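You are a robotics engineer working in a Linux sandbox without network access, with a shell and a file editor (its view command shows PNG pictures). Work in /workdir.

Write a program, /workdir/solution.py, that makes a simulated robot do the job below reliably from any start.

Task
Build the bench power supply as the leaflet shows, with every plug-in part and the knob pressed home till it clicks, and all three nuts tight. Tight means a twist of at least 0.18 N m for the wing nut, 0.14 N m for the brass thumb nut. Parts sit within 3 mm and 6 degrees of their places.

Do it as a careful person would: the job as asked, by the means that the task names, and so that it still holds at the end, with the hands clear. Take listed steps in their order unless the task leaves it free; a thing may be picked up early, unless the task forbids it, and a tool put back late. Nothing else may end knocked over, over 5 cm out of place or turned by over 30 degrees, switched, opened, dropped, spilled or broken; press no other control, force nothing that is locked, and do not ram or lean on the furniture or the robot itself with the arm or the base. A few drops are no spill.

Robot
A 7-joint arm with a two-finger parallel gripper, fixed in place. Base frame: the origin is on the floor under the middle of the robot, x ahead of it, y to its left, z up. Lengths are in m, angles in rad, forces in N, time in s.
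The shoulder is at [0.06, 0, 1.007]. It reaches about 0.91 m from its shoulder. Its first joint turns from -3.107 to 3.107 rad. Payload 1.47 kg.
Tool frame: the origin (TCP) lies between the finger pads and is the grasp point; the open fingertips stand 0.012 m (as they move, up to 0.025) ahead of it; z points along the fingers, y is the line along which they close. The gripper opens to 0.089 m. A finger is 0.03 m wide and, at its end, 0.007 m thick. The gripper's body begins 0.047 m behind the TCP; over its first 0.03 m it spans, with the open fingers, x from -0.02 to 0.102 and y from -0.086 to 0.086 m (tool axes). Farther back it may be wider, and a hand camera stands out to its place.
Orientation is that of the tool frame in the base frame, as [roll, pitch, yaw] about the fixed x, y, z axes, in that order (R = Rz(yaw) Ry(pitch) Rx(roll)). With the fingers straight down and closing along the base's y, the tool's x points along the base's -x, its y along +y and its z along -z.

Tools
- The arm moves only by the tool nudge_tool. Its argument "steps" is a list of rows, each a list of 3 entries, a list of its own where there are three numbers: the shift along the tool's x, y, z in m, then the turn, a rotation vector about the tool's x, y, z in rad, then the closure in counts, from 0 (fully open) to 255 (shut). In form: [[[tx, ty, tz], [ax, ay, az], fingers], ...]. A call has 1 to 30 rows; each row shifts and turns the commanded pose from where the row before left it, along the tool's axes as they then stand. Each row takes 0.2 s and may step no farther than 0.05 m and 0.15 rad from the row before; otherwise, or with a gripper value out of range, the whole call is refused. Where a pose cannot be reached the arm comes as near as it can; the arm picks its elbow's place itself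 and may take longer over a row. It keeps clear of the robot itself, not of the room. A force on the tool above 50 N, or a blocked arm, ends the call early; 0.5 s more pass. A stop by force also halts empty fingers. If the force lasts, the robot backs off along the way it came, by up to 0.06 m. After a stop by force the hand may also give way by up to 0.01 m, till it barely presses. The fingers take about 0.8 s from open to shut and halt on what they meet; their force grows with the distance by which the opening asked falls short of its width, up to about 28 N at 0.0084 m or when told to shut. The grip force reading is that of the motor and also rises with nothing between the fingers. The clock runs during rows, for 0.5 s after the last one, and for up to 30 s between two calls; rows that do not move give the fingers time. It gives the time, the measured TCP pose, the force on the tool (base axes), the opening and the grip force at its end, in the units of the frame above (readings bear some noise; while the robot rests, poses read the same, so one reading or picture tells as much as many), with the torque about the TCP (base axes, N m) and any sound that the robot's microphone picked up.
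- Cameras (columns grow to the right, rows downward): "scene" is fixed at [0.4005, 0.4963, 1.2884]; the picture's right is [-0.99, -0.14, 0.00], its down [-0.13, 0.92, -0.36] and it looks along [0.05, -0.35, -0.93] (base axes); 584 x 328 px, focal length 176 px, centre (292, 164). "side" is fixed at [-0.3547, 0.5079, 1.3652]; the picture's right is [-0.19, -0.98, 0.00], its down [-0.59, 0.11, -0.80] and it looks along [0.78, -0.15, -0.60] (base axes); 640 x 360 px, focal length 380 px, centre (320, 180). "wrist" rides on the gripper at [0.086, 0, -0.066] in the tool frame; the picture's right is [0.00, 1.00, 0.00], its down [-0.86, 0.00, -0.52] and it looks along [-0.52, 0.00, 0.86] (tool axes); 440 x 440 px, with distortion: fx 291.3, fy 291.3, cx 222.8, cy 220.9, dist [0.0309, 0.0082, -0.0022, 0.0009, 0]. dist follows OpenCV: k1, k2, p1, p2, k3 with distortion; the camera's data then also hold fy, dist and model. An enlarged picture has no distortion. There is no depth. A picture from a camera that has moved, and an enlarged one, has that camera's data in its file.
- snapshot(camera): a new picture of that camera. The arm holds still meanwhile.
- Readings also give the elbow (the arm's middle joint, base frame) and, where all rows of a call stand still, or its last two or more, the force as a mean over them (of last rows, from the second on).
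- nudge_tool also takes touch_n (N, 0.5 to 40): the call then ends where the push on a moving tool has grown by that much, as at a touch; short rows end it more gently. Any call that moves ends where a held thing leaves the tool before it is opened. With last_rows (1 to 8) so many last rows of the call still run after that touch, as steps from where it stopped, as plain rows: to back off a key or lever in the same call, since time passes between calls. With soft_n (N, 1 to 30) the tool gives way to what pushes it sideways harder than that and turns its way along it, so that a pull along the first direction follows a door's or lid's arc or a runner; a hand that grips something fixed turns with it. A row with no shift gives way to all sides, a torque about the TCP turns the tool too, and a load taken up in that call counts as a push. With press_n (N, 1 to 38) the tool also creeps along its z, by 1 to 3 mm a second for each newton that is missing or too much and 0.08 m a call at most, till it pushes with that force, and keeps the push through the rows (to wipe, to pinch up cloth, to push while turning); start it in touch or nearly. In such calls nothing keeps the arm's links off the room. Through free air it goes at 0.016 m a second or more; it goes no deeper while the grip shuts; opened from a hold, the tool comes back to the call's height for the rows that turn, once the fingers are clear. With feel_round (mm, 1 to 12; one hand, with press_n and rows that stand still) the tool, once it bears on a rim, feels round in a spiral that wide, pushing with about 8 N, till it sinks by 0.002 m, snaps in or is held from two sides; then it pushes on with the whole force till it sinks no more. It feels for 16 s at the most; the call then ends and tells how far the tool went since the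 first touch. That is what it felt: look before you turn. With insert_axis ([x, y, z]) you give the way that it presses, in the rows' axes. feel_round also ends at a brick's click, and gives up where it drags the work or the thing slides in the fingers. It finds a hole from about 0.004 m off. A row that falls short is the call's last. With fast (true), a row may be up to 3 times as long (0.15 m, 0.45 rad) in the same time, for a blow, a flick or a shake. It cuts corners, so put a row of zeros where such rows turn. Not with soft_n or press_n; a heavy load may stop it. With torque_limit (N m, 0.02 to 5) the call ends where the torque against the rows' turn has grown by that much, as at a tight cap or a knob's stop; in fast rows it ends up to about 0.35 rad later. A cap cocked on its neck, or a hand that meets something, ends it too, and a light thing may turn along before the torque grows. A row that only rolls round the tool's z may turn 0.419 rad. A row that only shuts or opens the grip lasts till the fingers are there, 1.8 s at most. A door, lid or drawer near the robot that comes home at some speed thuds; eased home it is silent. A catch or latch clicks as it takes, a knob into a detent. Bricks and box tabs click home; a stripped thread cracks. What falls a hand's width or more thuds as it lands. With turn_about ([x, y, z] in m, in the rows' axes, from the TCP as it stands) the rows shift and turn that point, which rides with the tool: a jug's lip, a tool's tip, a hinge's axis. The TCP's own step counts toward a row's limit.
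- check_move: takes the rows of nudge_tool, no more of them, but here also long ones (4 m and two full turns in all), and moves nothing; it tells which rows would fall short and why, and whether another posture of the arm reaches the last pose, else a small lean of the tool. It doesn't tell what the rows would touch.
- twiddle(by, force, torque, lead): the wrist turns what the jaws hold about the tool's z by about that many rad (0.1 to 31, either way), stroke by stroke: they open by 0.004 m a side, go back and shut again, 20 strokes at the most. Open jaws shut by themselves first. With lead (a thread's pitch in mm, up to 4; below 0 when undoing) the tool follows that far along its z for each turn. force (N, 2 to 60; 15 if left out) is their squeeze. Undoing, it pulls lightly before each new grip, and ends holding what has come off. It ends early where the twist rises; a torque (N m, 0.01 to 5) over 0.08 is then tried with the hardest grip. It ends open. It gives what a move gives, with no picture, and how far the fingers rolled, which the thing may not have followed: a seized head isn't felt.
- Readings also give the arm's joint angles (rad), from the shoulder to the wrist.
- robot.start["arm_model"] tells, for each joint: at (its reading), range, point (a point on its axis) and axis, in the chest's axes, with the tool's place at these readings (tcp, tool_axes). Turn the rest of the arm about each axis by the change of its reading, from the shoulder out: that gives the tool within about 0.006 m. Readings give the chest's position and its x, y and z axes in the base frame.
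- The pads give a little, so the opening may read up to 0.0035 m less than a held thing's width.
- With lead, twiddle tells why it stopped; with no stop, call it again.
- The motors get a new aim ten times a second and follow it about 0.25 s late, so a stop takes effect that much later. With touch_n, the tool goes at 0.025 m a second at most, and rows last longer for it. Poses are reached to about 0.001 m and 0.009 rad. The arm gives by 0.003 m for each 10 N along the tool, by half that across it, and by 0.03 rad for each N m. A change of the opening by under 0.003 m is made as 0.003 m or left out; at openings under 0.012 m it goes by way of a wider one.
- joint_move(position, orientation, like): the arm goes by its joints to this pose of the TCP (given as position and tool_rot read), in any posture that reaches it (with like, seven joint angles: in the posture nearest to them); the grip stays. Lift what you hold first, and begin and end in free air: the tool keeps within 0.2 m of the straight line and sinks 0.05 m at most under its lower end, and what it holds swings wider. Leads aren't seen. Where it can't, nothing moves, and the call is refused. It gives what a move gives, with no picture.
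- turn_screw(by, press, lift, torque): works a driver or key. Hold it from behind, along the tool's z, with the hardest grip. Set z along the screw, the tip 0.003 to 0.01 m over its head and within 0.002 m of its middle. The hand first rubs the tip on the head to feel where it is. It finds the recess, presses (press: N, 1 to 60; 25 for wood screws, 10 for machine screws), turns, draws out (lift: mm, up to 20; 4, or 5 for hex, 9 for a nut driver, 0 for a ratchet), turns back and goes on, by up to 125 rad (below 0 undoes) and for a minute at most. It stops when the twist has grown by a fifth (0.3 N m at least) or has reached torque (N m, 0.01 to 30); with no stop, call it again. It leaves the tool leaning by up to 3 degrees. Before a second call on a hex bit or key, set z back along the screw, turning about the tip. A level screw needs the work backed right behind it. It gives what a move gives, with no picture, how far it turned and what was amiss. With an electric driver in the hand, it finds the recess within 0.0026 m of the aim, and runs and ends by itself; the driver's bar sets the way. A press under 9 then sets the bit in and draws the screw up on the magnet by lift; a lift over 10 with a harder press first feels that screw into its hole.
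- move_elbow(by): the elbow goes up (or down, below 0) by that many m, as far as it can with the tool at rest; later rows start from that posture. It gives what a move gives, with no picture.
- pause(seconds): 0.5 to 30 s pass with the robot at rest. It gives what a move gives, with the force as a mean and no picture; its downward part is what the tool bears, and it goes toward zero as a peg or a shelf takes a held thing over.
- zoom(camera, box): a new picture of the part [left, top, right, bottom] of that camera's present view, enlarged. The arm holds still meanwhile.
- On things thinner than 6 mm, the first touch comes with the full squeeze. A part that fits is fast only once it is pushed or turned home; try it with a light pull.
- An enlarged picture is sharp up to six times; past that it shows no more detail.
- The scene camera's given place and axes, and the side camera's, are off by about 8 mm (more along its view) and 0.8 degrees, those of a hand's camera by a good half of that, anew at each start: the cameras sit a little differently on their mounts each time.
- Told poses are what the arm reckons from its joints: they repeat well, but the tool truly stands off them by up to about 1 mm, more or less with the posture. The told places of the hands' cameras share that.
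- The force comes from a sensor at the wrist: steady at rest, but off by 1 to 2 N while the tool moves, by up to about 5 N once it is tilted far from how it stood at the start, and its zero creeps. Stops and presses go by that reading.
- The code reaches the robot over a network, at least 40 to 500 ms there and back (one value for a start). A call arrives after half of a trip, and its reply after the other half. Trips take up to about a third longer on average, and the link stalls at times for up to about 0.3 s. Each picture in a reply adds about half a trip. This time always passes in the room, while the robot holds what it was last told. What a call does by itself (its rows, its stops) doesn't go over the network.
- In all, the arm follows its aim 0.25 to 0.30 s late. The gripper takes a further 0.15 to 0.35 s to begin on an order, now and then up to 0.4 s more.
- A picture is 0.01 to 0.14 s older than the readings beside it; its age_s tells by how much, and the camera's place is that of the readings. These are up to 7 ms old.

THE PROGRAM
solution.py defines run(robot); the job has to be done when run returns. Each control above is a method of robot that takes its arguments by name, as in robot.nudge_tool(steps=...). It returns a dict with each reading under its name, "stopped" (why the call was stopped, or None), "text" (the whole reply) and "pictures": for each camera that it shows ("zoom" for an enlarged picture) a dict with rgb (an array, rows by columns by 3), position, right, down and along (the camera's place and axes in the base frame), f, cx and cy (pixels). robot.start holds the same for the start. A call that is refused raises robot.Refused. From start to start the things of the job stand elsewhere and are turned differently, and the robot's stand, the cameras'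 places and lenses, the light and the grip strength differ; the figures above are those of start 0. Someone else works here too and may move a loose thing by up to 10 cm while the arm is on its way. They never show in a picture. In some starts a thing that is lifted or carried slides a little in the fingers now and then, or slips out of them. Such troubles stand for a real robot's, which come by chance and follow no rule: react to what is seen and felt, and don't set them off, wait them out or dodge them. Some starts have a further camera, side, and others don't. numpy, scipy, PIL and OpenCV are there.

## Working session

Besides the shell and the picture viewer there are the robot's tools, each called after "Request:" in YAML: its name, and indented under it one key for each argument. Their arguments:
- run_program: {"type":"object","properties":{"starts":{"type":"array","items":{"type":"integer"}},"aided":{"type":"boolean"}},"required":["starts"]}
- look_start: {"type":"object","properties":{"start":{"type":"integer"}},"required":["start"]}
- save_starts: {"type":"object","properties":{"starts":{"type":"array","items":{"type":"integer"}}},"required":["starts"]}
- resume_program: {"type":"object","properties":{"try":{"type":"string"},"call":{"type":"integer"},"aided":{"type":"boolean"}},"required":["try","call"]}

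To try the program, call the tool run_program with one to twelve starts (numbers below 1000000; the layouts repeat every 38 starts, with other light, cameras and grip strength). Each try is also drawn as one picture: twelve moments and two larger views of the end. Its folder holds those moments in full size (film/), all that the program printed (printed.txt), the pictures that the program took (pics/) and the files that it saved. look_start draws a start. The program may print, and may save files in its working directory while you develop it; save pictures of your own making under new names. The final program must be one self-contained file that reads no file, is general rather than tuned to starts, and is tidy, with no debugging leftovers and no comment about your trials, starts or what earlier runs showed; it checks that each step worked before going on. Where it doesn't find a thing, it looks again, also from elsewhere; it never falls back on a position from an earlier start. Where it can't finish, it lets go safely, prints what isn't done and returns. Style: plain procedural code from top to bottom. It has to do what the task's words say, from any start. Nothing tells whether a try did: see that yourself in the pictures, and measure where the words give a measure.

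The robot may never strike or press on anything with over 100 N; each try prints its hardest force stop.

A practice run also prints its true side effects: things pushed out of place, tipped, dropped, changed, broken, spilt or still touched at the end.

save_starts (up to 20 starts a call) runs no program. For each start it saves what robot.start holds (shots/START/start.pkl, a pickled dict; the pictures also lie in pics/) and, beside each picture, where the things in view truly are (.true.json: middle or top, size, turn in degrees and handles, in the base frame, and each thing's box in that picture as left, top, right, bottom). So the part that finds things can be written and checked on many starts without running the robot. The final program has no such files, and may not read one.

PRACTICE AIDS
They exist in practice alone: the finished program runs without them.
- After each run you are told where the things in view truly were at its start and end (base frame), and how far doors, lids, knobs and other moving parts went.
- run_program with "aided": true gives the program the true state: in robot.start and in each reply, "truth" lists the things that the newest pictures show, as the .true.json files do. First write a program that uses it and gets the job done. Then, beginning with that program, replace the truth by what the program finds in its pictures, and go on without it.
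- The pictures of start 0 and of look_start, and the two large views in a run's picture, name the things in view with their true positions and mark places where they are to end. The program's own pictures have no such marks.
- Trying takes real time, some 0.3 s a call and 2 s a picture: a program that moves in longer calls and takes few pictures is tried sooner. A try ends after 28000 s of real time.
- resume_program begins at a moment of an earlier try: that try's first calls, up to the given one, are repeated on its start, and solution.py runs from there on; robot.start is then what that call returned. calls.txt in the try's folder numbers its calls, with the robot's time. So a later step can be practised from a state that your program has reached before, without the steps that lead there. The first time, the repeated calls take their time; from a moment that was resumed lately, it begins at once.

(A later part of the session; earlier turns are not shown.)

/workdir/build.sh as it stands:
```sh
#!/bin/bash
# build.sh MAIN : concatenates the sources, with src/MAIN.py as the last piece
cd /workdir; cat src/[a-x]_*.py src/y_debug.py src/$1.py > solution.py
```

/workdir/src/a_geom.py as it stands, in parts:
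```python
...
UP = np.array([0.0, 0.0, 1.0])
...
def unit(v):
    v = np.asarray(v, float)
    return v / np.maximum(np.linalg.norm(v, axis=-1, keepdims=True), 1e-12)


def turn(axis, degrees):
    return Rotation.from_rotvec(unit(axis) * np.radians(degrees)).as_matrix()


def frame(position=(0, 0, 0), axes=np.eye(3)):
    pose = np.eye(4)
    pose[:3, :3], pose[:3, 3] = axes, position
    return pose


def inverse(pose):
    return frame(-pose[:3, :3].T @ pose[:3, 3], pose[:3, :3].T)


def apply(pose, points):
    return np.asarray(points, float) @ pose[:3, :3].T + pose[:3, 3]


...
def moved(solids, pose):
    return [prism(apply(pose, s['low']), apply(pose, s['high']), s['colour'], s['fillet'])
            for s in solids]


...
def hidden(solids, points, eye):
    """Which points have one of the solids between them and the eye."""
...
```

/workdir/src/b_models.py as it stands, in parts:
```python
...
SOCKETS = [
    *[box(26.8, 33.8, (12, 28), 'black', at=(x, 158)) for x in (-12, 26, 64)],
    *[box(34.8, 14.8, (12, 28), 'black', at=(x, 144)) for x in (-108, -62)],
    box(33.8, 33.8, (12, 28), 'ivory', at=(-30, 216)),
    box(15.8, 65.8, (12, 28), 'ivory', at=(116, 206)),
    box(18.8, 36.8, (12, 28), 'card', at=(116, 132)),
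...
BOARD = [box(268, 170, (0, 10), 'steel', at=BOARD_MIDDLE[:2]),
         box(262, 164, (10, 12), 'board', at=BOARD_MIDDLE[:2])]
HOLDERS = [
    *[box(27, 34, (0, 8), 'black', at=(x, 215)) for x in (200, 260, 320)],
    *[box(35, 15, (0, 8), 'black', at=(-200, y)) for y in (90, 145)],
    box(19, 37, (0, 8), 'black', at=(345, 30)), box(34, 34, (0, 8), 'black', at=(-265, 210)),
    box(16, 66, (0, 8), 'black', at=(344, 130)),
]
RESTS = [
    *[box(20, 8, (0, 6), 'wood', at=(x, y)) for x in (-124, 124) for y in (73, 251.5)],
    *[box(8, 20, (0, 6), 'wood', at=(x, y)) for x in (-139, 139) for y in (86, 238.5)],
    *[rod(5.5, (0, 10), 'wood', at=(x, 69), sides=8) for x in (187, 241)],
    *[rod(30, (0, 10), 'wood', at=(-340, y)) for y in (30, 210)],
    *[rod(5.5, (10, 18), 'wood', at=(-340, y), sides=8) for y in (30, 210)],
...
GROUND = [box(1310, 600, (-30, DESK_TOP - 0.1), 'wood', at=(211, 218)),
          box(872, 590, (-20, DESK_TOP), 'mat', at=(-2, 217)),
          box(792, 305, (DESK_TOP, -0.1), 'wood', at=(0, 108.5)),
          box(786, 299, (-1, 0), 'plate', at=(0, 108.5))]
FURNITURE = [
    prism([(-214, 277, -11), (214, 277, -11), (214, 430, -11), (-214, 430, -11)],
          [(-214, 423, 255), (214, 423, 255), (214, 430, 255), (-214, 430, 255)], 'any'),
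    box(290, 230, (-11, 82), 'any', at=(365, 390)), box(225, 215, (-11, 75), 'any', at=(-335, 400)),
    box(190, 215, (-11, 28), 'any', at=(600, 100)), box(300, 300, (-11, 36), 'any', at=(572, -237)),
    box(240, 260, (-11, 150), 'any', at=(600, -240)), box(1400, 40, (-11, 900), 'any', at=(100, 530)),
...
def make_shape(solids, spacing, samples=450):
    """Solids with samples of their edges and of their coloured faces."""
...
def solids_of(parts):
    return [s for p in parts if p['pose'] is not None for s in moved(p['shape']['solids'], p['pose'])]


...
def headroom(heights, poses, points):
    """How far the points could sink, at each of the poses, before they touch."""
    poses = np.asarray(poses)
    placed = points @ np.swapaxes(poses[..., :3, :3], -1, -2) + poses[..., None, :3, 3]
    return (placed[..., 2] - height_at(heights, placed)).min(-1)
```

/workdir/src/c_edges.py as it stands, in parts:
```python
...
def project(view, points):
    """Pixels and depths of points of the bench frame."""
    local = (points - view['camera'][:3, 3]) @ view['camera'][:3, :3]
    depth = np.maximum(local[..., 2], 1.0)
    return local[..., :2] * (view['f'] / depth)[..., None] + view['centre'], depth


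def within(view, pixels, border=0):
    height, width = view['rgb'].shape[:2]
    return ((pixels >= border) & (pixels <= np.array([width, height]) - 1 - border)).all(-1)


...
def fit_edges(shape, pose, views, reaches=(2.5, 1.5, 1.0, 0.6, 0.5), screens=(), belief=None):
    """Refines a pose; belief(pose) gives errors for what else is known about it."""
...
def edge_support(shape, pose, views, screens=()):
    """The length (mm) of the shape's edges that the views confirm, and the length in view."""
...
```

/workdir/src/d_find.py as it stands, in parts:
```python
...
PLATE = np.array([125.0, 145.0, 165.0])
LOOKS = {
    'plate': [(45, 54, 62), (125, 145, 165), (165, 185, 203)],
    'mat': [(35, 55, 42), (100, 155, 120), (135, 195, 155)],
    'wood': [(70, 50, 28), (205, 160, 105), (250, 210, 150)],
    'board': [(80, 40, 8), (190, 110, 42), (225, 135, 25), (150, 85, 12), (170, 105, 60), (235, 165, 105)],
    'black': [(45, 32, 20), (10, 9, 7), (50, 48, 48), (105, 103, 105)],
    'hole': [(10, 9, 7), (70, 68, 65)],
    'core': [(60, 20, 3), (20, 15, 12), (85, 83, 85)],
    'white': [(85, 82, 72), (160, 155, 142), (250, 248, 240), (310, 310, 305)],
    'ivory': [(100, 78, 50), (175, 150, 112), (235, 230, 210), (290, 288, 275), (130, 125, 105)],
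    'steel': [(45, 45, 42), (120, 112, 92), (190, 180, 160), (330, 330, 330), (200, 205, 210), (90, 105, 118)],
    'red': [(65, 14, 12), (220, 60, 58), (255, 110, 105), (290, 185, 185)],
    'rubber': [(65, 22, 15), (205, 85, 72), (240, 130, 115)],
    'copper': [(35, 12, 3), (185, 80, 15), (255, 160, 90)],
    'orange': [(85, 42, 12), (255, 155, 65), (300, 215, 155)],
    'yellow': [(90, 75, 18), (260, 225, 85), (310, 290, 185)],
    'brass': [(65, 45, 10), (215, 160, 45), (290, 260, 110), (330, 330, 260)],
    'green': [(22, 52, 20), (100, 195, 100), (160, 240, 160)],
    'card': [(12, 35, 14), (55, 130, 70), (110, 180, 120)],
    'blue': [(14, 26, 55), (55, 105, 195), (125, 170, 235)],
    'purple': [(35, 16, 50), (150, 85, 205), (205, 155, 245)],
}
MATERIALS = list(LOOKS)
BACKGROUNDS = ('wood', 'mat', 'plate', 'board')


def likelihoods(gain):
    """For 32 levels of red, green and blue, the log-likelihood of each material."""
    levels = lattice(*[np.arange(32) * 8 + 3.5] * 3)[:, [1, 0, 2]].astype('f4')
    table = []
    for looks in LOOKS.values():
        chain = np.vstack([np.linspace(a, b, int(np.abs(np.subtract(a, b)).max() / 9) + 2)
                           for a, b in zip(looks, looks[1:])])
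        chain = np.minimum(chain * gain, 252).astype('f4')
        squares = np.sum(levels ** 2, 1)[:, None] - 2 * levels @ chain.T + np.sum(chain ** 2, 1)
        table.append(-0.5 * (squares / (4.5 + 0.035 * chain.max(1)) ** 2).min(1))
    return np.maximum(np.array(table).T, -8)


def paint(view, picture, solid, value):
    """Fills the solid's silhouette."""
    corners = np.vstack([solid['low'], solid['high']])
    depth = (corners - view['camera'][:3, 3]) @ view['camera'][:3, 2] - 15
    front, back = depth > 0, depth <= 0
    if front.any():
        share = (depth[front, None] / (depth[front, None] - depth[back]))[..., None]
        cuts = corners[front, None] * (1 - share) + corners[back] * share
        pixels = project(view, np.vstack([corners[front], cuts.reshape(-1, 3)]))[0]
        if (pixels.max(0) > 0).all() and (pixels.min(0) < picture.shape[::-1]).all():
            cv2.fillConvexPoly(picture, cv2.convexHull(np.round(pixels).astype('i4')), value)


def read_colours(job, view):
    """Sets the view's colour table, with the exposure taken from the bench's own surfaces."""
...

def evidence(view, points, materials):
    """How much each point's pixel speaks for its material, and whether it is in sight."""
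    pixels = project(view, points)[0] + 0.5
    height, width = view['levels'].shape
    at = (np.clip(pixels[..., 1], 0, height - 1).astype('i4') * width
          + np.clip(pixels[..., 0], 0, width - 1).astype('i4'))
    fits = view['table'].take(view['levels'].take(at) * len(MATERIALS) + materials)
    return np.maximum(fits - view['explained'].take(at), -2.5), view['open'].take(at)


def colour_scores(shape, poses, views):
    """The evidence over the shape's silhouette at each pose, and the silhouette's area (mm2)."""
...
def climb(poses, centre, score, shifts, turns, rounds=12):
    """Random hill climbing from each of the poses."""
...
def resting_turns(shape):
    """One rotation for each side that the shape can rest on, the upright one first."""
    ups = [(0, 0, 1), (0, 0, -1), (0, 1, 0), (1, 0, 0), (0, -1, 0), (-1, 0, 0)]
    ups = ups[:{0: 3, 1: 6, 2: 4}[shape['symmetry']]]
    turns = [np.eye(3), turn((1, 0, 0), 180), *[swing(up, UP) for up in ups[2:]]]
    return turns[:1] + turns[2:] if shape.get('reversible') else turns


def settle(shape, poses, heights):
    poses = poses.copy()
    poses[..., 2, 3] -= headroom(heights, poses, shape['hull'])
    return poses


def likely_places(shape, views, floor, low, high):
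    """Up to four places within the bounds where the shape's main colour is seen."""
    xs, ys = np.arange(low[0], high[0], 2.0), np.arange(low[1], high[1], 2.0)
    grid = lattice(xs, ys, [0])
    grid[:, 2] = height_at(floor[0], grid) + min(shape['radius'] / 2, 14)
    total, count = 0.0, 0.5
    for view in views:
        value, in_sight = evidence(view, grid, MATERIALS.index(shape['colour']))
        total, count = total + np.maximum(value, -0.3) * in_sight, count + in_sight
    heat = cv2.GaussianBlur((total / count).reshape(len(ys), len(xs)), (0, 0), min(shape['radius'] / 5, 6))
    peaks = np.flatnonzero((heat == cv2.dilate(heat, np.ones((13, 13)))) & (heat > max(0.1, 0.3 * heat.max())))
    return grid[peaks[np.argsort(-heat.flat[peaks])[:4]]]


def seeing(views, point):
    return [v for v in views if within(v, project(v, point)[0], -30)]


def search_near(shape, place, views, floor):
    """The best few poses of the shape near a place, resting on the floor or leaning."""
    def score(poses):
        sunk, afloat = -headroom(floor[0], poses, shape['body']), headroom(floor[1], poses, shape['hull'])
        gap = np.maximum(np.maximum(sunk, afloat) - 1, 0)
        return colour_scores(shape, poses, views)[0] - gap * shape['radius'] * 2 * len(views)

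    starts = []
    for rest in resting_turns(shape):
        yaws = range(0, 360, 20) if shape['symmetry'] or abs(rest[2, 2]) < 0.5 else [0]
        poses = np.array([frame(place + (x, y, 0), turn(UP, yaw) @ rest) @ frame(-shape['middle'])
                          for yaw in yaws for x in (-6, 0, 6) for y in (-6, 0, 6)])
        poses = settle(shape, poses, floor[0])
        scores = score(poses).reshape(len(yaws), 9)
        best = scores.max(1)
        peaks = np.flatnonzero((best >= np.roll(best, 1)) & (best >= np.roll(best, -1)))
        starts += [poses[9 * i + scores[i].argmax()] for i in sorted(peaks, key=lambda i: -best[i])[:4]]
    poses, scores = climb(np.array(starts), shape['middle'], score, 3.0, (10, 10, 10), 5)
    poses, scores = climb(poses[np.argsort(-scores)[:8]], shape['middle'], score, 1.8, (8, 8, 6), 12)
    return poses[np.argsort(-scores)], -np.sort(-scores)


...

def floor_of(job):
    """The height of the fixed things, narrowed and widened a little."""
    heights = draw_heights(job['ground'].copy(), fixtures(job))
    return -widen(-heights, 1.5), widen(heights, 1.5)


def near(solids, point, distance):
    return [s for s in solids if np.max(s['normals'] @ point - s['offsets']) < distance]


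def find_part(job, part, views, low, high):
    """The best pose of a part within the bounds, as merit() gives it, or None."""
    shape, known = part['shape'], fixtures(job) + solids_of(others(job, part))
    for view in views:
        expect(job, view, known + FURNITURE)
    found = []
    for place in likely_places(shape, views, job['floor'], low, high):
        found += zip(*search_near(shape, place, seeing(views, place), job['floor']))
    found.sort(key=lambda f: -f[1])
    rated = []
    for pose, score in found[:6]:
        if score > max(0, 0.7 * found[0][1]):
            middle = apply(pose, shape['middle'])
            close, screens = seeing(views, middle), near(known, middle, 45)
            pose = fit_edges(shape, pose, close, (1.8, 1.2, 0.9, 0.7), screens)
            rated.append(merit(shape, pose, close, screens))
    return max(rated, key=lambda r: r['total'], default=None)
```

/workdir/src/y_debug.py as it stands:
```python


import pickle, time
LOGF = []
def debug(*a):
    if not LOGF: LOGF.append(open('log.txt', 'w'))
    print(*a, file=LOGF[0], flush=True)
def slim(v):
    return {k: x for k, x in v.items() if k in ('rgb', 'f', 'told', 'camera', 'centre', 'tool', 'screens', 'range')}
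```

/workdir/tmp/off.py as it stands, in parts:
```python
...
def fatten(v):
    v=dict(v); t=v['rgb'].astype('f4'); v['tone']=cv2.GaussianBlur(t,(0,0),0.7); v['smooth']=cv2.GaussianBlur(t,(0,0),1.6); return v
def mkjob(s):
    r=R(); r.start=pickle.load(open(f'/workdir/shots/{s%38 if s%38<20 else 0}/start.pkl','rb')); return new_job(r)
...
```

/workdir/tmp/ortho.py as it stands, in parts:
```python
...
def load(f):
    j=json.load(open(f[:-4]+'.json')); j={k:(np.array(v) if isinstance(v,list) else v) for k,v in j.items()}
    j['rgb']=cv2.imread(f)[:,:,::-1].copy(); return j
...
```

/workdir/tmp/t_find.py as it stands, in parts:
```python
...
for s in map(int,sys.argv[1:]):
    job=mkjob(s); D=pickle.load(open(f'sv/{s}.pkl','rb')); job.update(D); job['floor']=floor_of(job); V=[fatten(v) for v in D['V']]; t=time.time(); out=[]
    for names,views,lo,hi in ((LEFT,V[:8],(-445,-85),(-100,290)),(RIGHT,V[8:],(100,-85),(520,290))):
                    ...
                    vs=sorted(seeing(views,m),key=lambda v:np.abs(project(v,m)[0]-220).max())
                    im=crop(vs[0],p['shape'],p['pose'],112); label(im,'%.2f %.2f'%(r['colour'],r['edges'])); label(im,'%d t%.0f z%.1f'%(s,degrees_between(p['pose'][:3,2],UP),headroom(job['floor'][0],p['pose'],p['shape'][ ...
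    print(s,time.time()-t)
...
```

View /workdir/tmp/t.png

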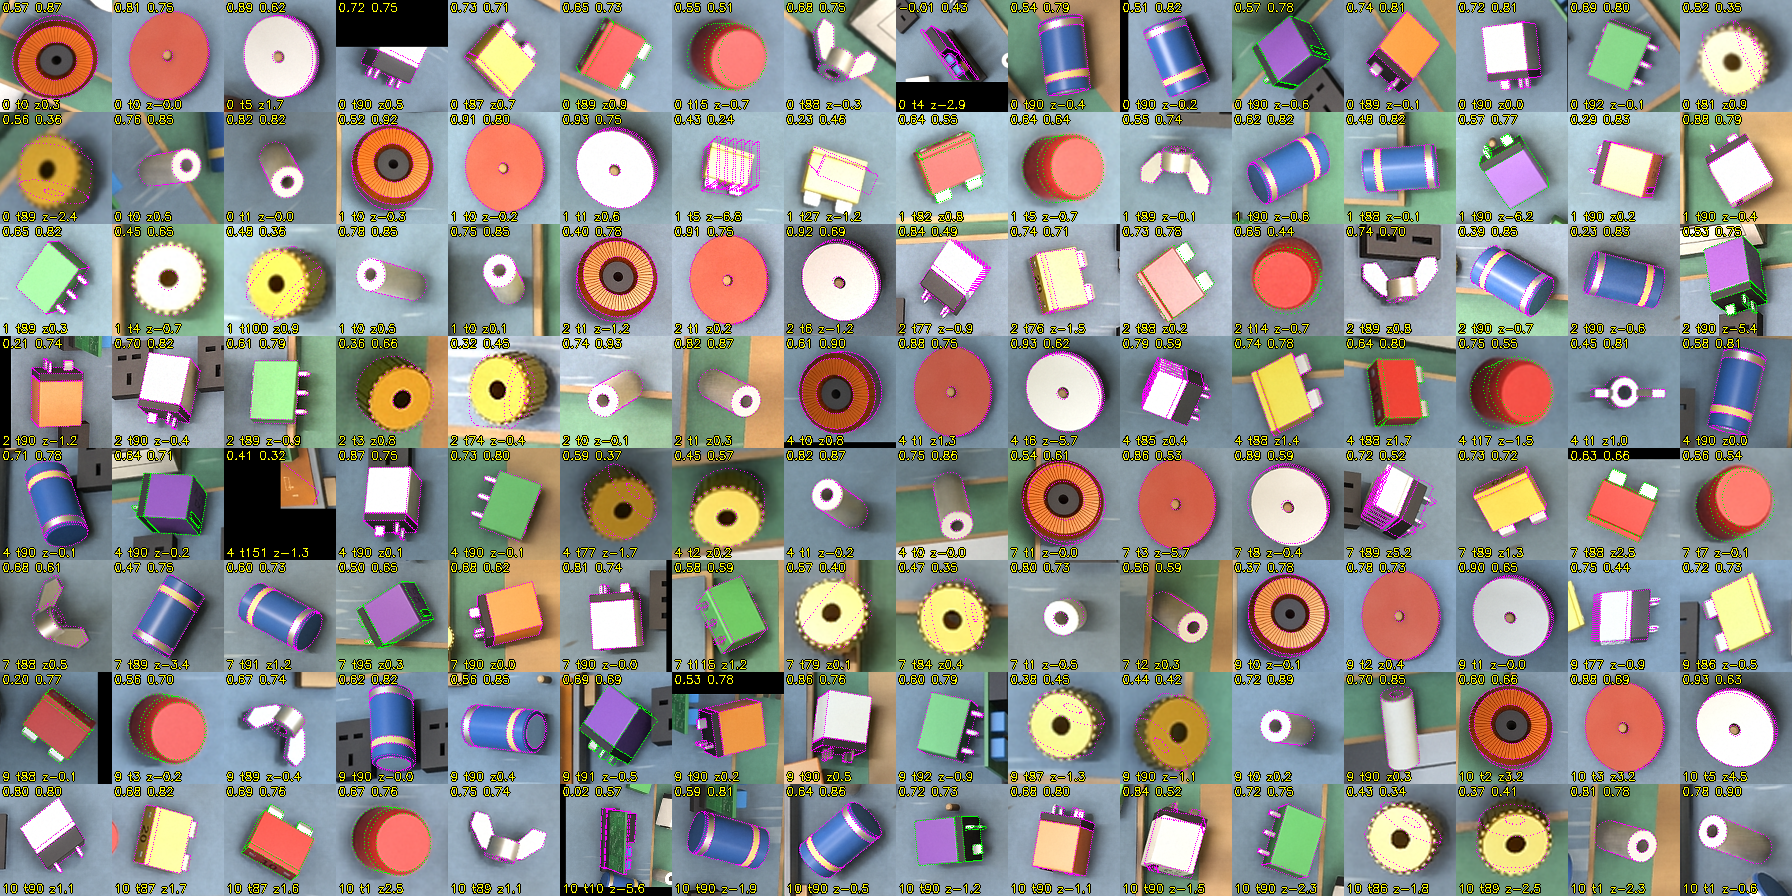

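```bash
cd /workdir/tmp; cat > t_col.py <<'E'
from off import *
from collections import defaultdict
from scipy.cluster.vq import kmeans2
C=defaultdict(list); L=defaultdict(list)
def add(v,name,px):
    px=np.round(px).astype(int); rgb=v['tone'][px[:,1],px[:,0]]; g=v['grad'][px[:,1],px[:,0]]; k=g<28
    C[name].append(np.c_[rgb[k]/v['gain'],rgb[k].max(1)>245]); L[name].append(v['table'][v['levels'][px[k,1],px[k,0]],MATERIALS.index(name)])
for f in glob.glob('sv/*_poses.pkl'):
    s=int(f[3:].split('_')[0]); job=mkjob(s); D=pickle.load(open(f'sv/{s}.pkl','rb')); job.update(D); V=[fatten(v) for v in D['V']]
    for p,q in zip(job['parts'],pickle.load(open(f,'rb'))): p['pose']=q
    job['parts'][8]['pose']=frame((344,130,8))
    for v in V:
        read_colours(job,v); v['grad']=np.linalg.norm(cv2.morphologyEx(v['tone'],cv2.MORPH_GRADIENT,np.ones((3,3))),axis=2)
        items=[(p['shape'],p['pose']) for p in job['parts'] if p['pose'] is not None]+[(job['sockets'],job['board']),(make_shape(HOLDERS,5),frame())]
        m=np.zeros((440,440),'u1')
        for so in solids_of(job['parts'])+HOLDERS+RESTS+moved(SOCKETS,job['board'])+FURNITURE: paint(v,m,so,1)
        m=cv2.dilate(m,np.ones((5,5)))
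        for n in BACKGROUNDS:
            y,x=np.nonzero(cv2.erode((v['ground']==MATERIALS.index(n)).astype('u1'),np.ones((5,5)))&(1-m)); i=np.random.rand(len(x))<0.01
            if i.any(): add(v,n,np.c_[x[i],y[i]])
        for sh,pose in items:
            if sh.get('colour') not in (None,'card','brass'):
                c,l=edge_support(sh,pose,[v])
                if c<0.55*l or l==0: continue
            pts,ar,mat=sh['faces']; eye=apply(inverse(pose),v['camera'][:3,3]); k=np.sum(unit(ar)*unit(eye-pts),1)>0.2
            k&=~hidden(sh['solids'],pts+0.1*unit(ar),eye); px=project(v,apply(pose,pts))[0]; k&=within(v,px,2)&~hidden(v['screens'],apply(pose,pts),v['camera'][:3,3])
            for i in set(mat[k]): add(v,MATERIALS[i],px[k&(mat==i)])
for n in MATERIALS:
    if not C[n]: continue
    c=np.vstack(C[n]); l=np.concatenate(L[n]); u=c[:,3]==0
    if u.sum()<30: continue
    cen,lab=kmeans2(c[u,:3],9,minit='++',seed=1); o=np.argsort(cen.sum(1))
    print(n,len(c),'ll %.2f clip %.0f%% %.1f'%(l.mean(),100-100*u.mean(),l[~u].mean() if (~u).any() else 0),' '.join('(%d,%d,%d)%d%%%.1f'%(*cen[i],100*(lab==i).mean(),l[u][lab==i].mean()) for i in o))
E
python3 t_col.py 2>&1 | grep -v Warn
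```

```text
plate 88669 ll -0.19 clip 0% -1.4 (36,39,41)0%-5.2 (71,79,86)0%-0.9 (92,107,120)2%-0.3 (106,123,138)5%-0.2 (115,133,150)11%-0.2 (122,141,159)19%-0.2 (127,147,166)28%-0.2 (133,154,174)22%-0.1 (141,164,185)8%-0.2
mat 23632 ll -0.87 clip 0% -8.0 (50,65,52)0%-1.3 (72,96,81)1%-1.0 (85,117,100)4%-0.9 (95,133,114)11%-0.9 (103,144,124)22%-0.9 (110,155,132)35%-0.7 (118,166,140)21%-0.5 (178,145,107)0%-8.0 (205,170,126)0%-8.0
wood 15391 ll -0.52 clip 13% -0.3 (103,87,61)0%-2.1 (197,89,78)0%-8.0 (162,125,85)2%-0.4 (177,139,97)9%-0.4 (188,149,103)22%-0.4 (129,150,166)1%-8.0 (199,158,109)30%-0.4 (211,169,118)19%-0.3 (227,183,128)11%-0.4
board 3901 ll -0.63 clip 29% -0.5 (88,60,36)0%-4.8 (149,91,49)4%-1.4 (178,107,45)13%-0.3 (197,118,44)20%-0.4 (186,120,71)12%-0.4 (207,126,53)14%-1.2 (204,133,77)17%-0.4 (217,140,80)15%-0.8 (155,156,161)0%-8.0
black 5351 ll -0.86 clip 0% -8.0 (16,14,11)8%-0.7 (27,26,24)8%-0.6 (43,39,37)15%-1.3 (50,51,51)11%-0.7 (66,64,65)8%-0.6 (56,107,71)2%-8.0 (80,77,78)27%-0.4 (93,88,87)17%-0.7 (103,127,156)0%-6.9
hole 435 ll -6.73 clip 40% -8.0 (35,32,19)5%-3.2 (70,66,58)26%-1.3 (101,96,88)18%-7.8 (212,156,44)5%-8.0 (219,169,55)15%-8.0 (236,173,46)10%-8.0 (194,155,113)10%-8.0 (246,196,71)5%-8.0 (264,245,130)1%-8.0
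core 250 ll -1.38 clip 0% 0.0 (13,13,13)0%-2.7 (61,17,2)3%-0.3 (77,23,3)4%-3.7 (96,34,4)6%-8.0 (110,41,4)4%-8.0 (60,58,60)19%-0.4 (66,65,68)27%-0.4 (75,71,74)14%-0.3 (82,77,81)19%-0.3
white 4755 ll -0.52 clip 32% -0.0 (68,69,64)3%-4.6 (86,85,76)8%-0.6 (103,99,86)13%-0.5 (115,111,97)17%-0.7 (129,123,108)14%-0.9 (143,139,127)16%-0.6 (161,158,147)14%-0.5 (231,225,218)5%-0.2 (259,254,247)6%-0.2
ivory 626 ll -0.81 clip 1% -0.1 (96,73,48)6%-1.4 (118,70,32)6%-5.7 (110,89,63)16%-0.4 (125,103,73)20%-0.4 (137,116,82)37%-0.3 (147,125,90)11%-0.3 (123,141,161)0%-8.0 (167,161,161)0%-1.2 (227,222,205)0%-0.1
steel 3247 ll -0.52 clip 70% -0.0 (49,56,57)6%-2.3 (63,75,77)12%-4.5 (82,96,105)17%-2.8 (112,112,100)11%-1.2 (91,161,101)0%-8.0 (107,126,142)11%-0.8 (157,144,116)5%-1.5 (186,181,172)3%-0.5 (222,220,217)30%-0.3
red 2518 ll -0.94 clip 58% -0.1 (76,31,32)15%-4.3 (102,35,34)17%-2.1 (142,38,34)6%-0.6 (196,81,81)17%-4.0 (245,69,56)8%-1.8 (225,83,79)11%-0.5 (215,101,102)1%-0.3 (252,101,96)13%-0.1 (230,110,112)7%-0.8
rubber 2444 ll -0.82 clip 22% -0.1 (181,87,72)8%-0.9 (187,88,72)11%-0.6 (182,90,76)11%-1.4 (189,90,74)16%-0.7 (183,94,80)4%-1.9 (189,93,77)18%-1.0 (194,91,75)7%-0.5 (189,95,81)14%-1.3 (192,99,85)6%-1.6
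copper 1035 ll -2.46 clip 2% -0.3 (56,31,18)4%-3.9 (93,39,9)7%-0.5 (65,49,45)16%-7.9 (113,46,9)9%-0.3 (71,60,62)9%-8.0 (131,55,11)14%-0.3 (149,65,16)13%-0.3 (172,76,22)13%-0.5 (193,89,31)10%-0.4
orange 1370 ll -1.44 clip 68% -1.1 (95,51,34)11%-3.3 (114,60,38)17%-2.4 (130,70,45)10%-2.4 (142,77,33)7%-0.3 (167,88,34)5%-0.5 (160,92,64)12%-3.6 (186,107,73)6%-2.9 (292,180,81)14%-1.5 (263,213,172)14%-1.7
yellow 1484 ll -0.52 clip 83% -0.3 (96,79,34)30%-2.4 (110,124,138)1%-8.0 (185,159,83)4%-2.8 (224,196,109)10%-3.6 (243,219,130)9%-2.7 (268,243,97)16%-0.3 (269,246,109)17%-0.2 (237,229,159)5%-2.2 (300,265,156)4%-0.2
brass 2907 ll -1.05 clip 53% -0.2 (48,33,8)3%-5.0 (59,60,24)12%-4.6 (69,65,35)11%-5.5 (87,78,37)6%-4.1 (120,133,147)1%-8.0 (213,163,51)27%-0.3 (234,173,47)17%-0.5 (247,194,68)16%-0.2 (263,235,114)3%-1.3
green 1612 ll -0.84 clip 16% -0.2 (37,59,40)9%-3.6 (55,89,58)8%-2.7 (94,166,105)0%-1.6 (97,183,107)1%-0.6 (109,198,105)14%-0.2 (117,200,122)25%-0.5 (130,213,138)21%-0.6 (136,224,144)11%-0.3 (152,232,164)6%-0.4
card 1646 ll -2.73 clip 0% 0.0 (34,52,29)24%-3.1 (60,61,35)8%-7.8 (48,90,60)19%-1.9 (55,106,69)24%-1.5 (71,102,80)3%-5.0 (66,123,81)14%-1.4 (157,98,54)0%-8.0 (94,152,105)2%-1.3 (125,167,142)1%-4.3
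blue 3636 ll -1.73 clip 2% -1.5 (29,44,62)5%-3.5 (37,58,81)7%-3.9 (43,68,105)11%-2.5 (48,80,134)12%-1.2 (57,95,160)21%-1.2 (91,108,128)1%-8.0 (68,110,184)25%-1.1 (87,129,204)12%-0.9 (132,168,232)2%-2.2
purple 1205 ll -1.82 clip 14% -0.7 (40,32,52)8%-3.2 (51,40,63)15%-4.1 (62,50,82)8%-3.7 (75,57,96)7%-3.3 (139,89,184)3%-0.7 (154,102,195)22%-1.2 (160,110,205)15%-0.7 (171,105,218)5%-0.1 (171,123,210)13%-0.8
```

```bash
cd /workdir && python3 - <<'E'
s=open('/workdir/src/d_find.py').read()
old=s[s.index("LOOKS = {"):s.index("MATERIALS =")]
new='''LOOKS = {
    'plate': [(42, 48, 53), (125, 145, 165), (160, 184, 205)],
    'mat': [(42, 58, 46), (108, 152, 128), (135, 190, 158)],
    'wood': [(75, 56, 36), (200, 159, 109), (250, 208, 150)],
    'board': [(80, 48, 20), (197, 120, 46), (222, 133, 30), (150, 88, 22), (175, 112, 64), (235, 160, 98)],
    'black': [(48, 36, 26), (12, 11, 9), (50, 50, 50), (106, 103, 103)],
    'hole': [(10, 9, 7), (40, 36, 22), (100, 96, 88)],
    'core': [(110, 42, 5), (60, 18, 3), (18, 15, 13), (88, 84, 87)],
    'white': [(66, 67, 62), (130, 125, 110), (162, 158, 147), (255, 250, 244), (310, 310, 305)],
    'ivory': [(100, 70, 40), (147, 125, 90), (230, 225, 207), (290, 288, 275), (130, 125, 105)],
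    'steel': [(45, 45, 42), (120, 112, 92), (190, 180, 160), (330, 330, 330), (200, 205, 210),
              (95, 110, 120), (50, 60, 62)],
    'red': [(65, 28, 29), (142, 38, 34), (255, 72, 60), (190, 78, 78), (255, 110, 105), (295, 190, 190)],
    'rubber': [(65, 28, 22), (188, 90, 76), (235, 130, 115)],
    'copper': [(45, 24, 12), (95, 39, 9), (193, 87, 27), (260, 165, 95)],
    'orange': [(85, 46, 30), (180, 104, 68), (150, 80, 32), (280, 165, 72), (300, 190, 95), (275, 220, 172)],
    'yellow': [(88, 74, 32), (230, 202, 110), (268, 243, 97), (305, 270, 155), (245, 236, 170)],
    'brass': [(48, 33, 8), (62, 62, 28), (90, 80, 38), (215, 162, 48), (250, 195, 66), (290, 260, 115),
              (330, 330, 270)],
    'green': [(32, 54, 35), (60, 97, 63), (110, 198, 108), (120, 202, 128), (160, 240, 170)],
    'card': [(30, 48, 26), (55, 106, 69), (95, 155, 108), (120, 165, 138)],
    'blue': [(27, 41, 58), (43, 68, 105), (66, 108, 184), (90, 132, 208), (138, 175, 238)],
    'purple': [(36, 29, 47), (75, 57, 96), (156, 104, 200), (172, 106, 220), (175, 128, 215), (215, 170, 250)],
}
'''
s=s.replace(old,new).replace("(4.5 + 0.035 * chain.max(1))","(5.5 + 0.03 * chain.max(1))")
old=s[s.index("def paint("):s.index("def evidence")]
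new='''def silhouette(view, solid):
    """The corners, in pixels, of as much of a solid as lies before the camera, or None."""
    corners = np.vstack([solid['low'], solid['high']])
    depth = (corners - view['camera'][:3, 3]) @ view['camera'][:3, 2] - 15
    front, back = depth > 0, depth <= 0
    if front.any():
        share = (depth[front, None] / (depth[front, None] - depth[back]))[..., None]
        cuts = corners[front, None] * (1 - share) + corners[back] * share
        pixels = project(view, np.vstack([corners[front], cuts.reshape(-1, 3)]))[0]
        if (pixels.max(0) > 0).all() and (pixels.min(0) < view['rgb'].shape[1::-1]).all():
            return cv2.convexHull(np.round(pixels).astype('i4'))
    return None


def paint(view, picture, solids, value):
    for corners in (silhouette(view, solid) for solid in solids):
        if corners is not None:
            cv2.fillConvexPoly(picture, corners, value)
    return picture


def explain(view, explained, mask, colour):
    """Notes that this colour is to be expected in and round the mask."""
    at = np.flatnonzero(cv2.dilate(mask, np.ones((5, 5))))
    fits = view['table'][view['levels'].flat[at], MATERIALS.index(colour)] if colour in LOOKS else -1
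    explained.flat[at] = np.maximum(explained.flat[at], fits)


def read_colours(job, view):
    """Sets the view's colour table, for the exposure that the bench's own surfaces show."""
    ground = np.full(view['rgb'].shape[:2], 255, 'u1')
    for solid in GROUND + moved(BOARD, job['board']):
        paint(view, ground, [solid], MATERIALS.index(solid['colour']))
    sight = np.zeros_like(ground)
    sight[1:-1, 1:-1] = 1
    paint(view, sight, view['screens'], 0)
    ratios = [np.ones(1)]
    for name in BACKGROUNDS:
        shown = view['tone'][::3, ::3][(ground + 1)[::3, ::3] * sight[::3, ::3] == MATERIALS.index(name) + 1]
        ratio = shown / LOOKS[name][1] / job['cast']
        ratios.append(ratio[ratio.max(1) < 1.3 * ratio.min(1), 1])
    gain = job['cast'] * np.median(np.concatenate(ratios))
    view.update(table=likelihoods(gain), levels=(view['tone'].astype('i4') // 8) @ [1024, 32, 1],
                sight=sight, gain=gain, ground=ground)
    view['bare'] = np.where(ground == 255, -1, np.maximum(view['table'].max(1) - 2.5, -4)[view['levels']])
    for name in BACKGROUNDS:
        explain(view, view['bare'], (ground == MATERIALS.index(name)).astype('u1'), name)


def expect(job, view, solids):
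    """Sets, for each pixel, how well the bench and these solids explain it."""
    if 'table' not in view:
        read_colours(job, view)
    view['explained'] = view['bare'].copy()
    for colour in {s['colour'] for s in solids}:
        mask = paint(view, np.zeros_like(view['sight']), [s for s in solids if s['colour'] == colour], 1)
        explain(view, view['explained'], mask, colour)


'''
s=s.replace(old,new).replace("view['open'].take","view['sight'].take")
old=s[s.index("def search_near"):s.index("def floor_of")]
new='''def resting_scores(shape, poses, views, floor):
    """The colour evidence, less a penalty for sinking into the floor or floating over it."""
    gap = np.maximum(-headroom(floor[0], poses, shape['body']), headroom(floor[1], poses, shape['hull']))
    return colour_scores(shape, poses, views)[0] - np.maximum(gap - 1, 0) * shape['radius'] * 2 * len(views)


def flat_poses(shape, place, views, floor):
    """The likely poses of a shape that lies flat near a place, as score, side and pose."""
    def score(poses):
        return resting_scores(shape, poses, views, floor)

    starts, sides = [], []
    for side, rest in enumerate(resting_turns(shape)):
        yaws = range(0, 360, 20) if shape['symmetry'] or abs(rest[2, 2]) < 0.5 else [0]
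        poses = np.array([frame(place + (x, y, 0), turn(UP, yaw) @ rest) @ frame(-shape['middle'])
                          for yaw in yaws for x in (-6, 0, 6) for y in (-6, 0, 6)])
        poses[:, 2, 3] -= headroom(floor[0], poses, shape['body'])
        scores = score(poses).reshape(len(yaws), 9)
        best = scores.max(1)
        peaks = np.flatnonzero((best >= np.roll(best, 1)) & (best >= np.roll(best, -1)))
        for i in sorted(peaks, key=lambda i: -best[i])[:4]:
            starts.append(poses[9 * i + scores[i].argmax()])
            sides.append(side)
    poses, scores = climb(np.array(starts), shape['middle'], score, 3.0, (0, 0, 10), 7)
    return list(zip(scores, sides, poses))


def lying_flat(pose):
    """A belief that the side that is up in this pose stays up."""
    return lambda other: (other[2, :3] - pose[2, :3]) * 1000


def merit(shape, pose, views, screens):
    """Colour and edge evidence for a pose, in all and as shares of what could be had."""
    score, area = colour_scores(shape, pose[None], views)
    confirmed, length = edge_support(shape, pose, views, screens)
    return dict(pose=pose, total=score[0] + 5 * (confirmed - 0.4 * length), area=area[0],
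                colour=score[0] / (area[0] + 1) / 2.5, edges=confirmed / (length + 1))


def refine(shape, start, views, floor, screens):
    """The better of the flat pose and a leaning one that a rough pose leads to."""
    def score(poses):
        return resting_scores(shape, poses, views, floor)

    flat = climb(start[None], shape['middle'], score, 1.2, (0, 0, 4), 5)[0][0]
    flat = fit_edges(shape, flat, views, (1.8, 1.2, 0.9, 0.7), screens, lying_flat(start))
    poses, scores = climb(np.array([start] * 2), shape['middle'], score, 2.2, (12, 12, 7), 14)
    leaning = fit_edges(shape, poses[scores.argmax()], views, (1.8, 1.2, 0.9, 0.7), screens)
    flat, leaning = merit(shape, flat, views, screens), merit(shape, leaning, views, screens)
    leaning['total'] -= 0.06 * abs(leaning['total'])
    return max({**flat, 'flat': True}, {**leaning, 'flat': False}, key=lambda r: r['total'])


'''
s=s.replace(old,new)
old=s[s.index("def settle("):s.index("def likely_places")]
s=s.replace(old,'')
old=s[s.index("    found = []\n    for place in likely"):]
new='''    found = []
    for number, place in enumerate(likely_places(shape, views, job['floor'], low, high)):
        found += [(score, (number, side), pose)
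                  for score, side, pose in flat_poses(shape, place, seeing(views, place), job['floor'])]
    found.sort(key=lambda f: -f[0])
    rated, tried = [], []
    for score, side, pose in found:
        if score > max(0, 0.55 * found[0][0]) and tried.count(side) < 2 and len(tried) < 7:
            middle = apply(pose, shape['middle'])
            rated.append(refine(shape, pose, seeing(views, middle), job['floor'], near(known, middle, 45)))
            tried += [side] * (1 if shape['symmetry'] else 2)
    return max(rated, key=lambda r: r['total'], default=None)
'''
s=s.replace(old,new)
open('/workdir/src/d_find.py','w').write(s)
E
./build.sh z_survey; cd tmp; sed -i "s/'%.2f %.2f'%(r\['colour'\],r\['edges'\])/'%.2f %.2f %s'%(r['colour'],r['edges'],'' if r['flat'] else 'LEAN')/; s/sheet(ims.*/sheet(ims,19,'\/workdir\/tmp\/t_%s.png'%sys.argv[1])/; s/p\['pose'\],112/p['pose'],100/; s/,108)/,97)/" t_find.py; export OMP_NUM_THREADS=1 OPENBLAS_NUM_THREADS=1; python3 t_find.py 0 1 2 4 & python3 t_find.py 7 9 10; wait; python3 -c "
import cv2,numpy as np; cv2.imwrite('t.png',np.vstack([cv2.imread('t_0.png'),cv2.imread('t_7.png')]))"
```

```text
7 24.17296576499939
9 21.141414403915405
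10 19.385152339935303
0 22.30502486228943
1 23.94772458076477
2 27.043493509292603
4 28.821311235427856
```

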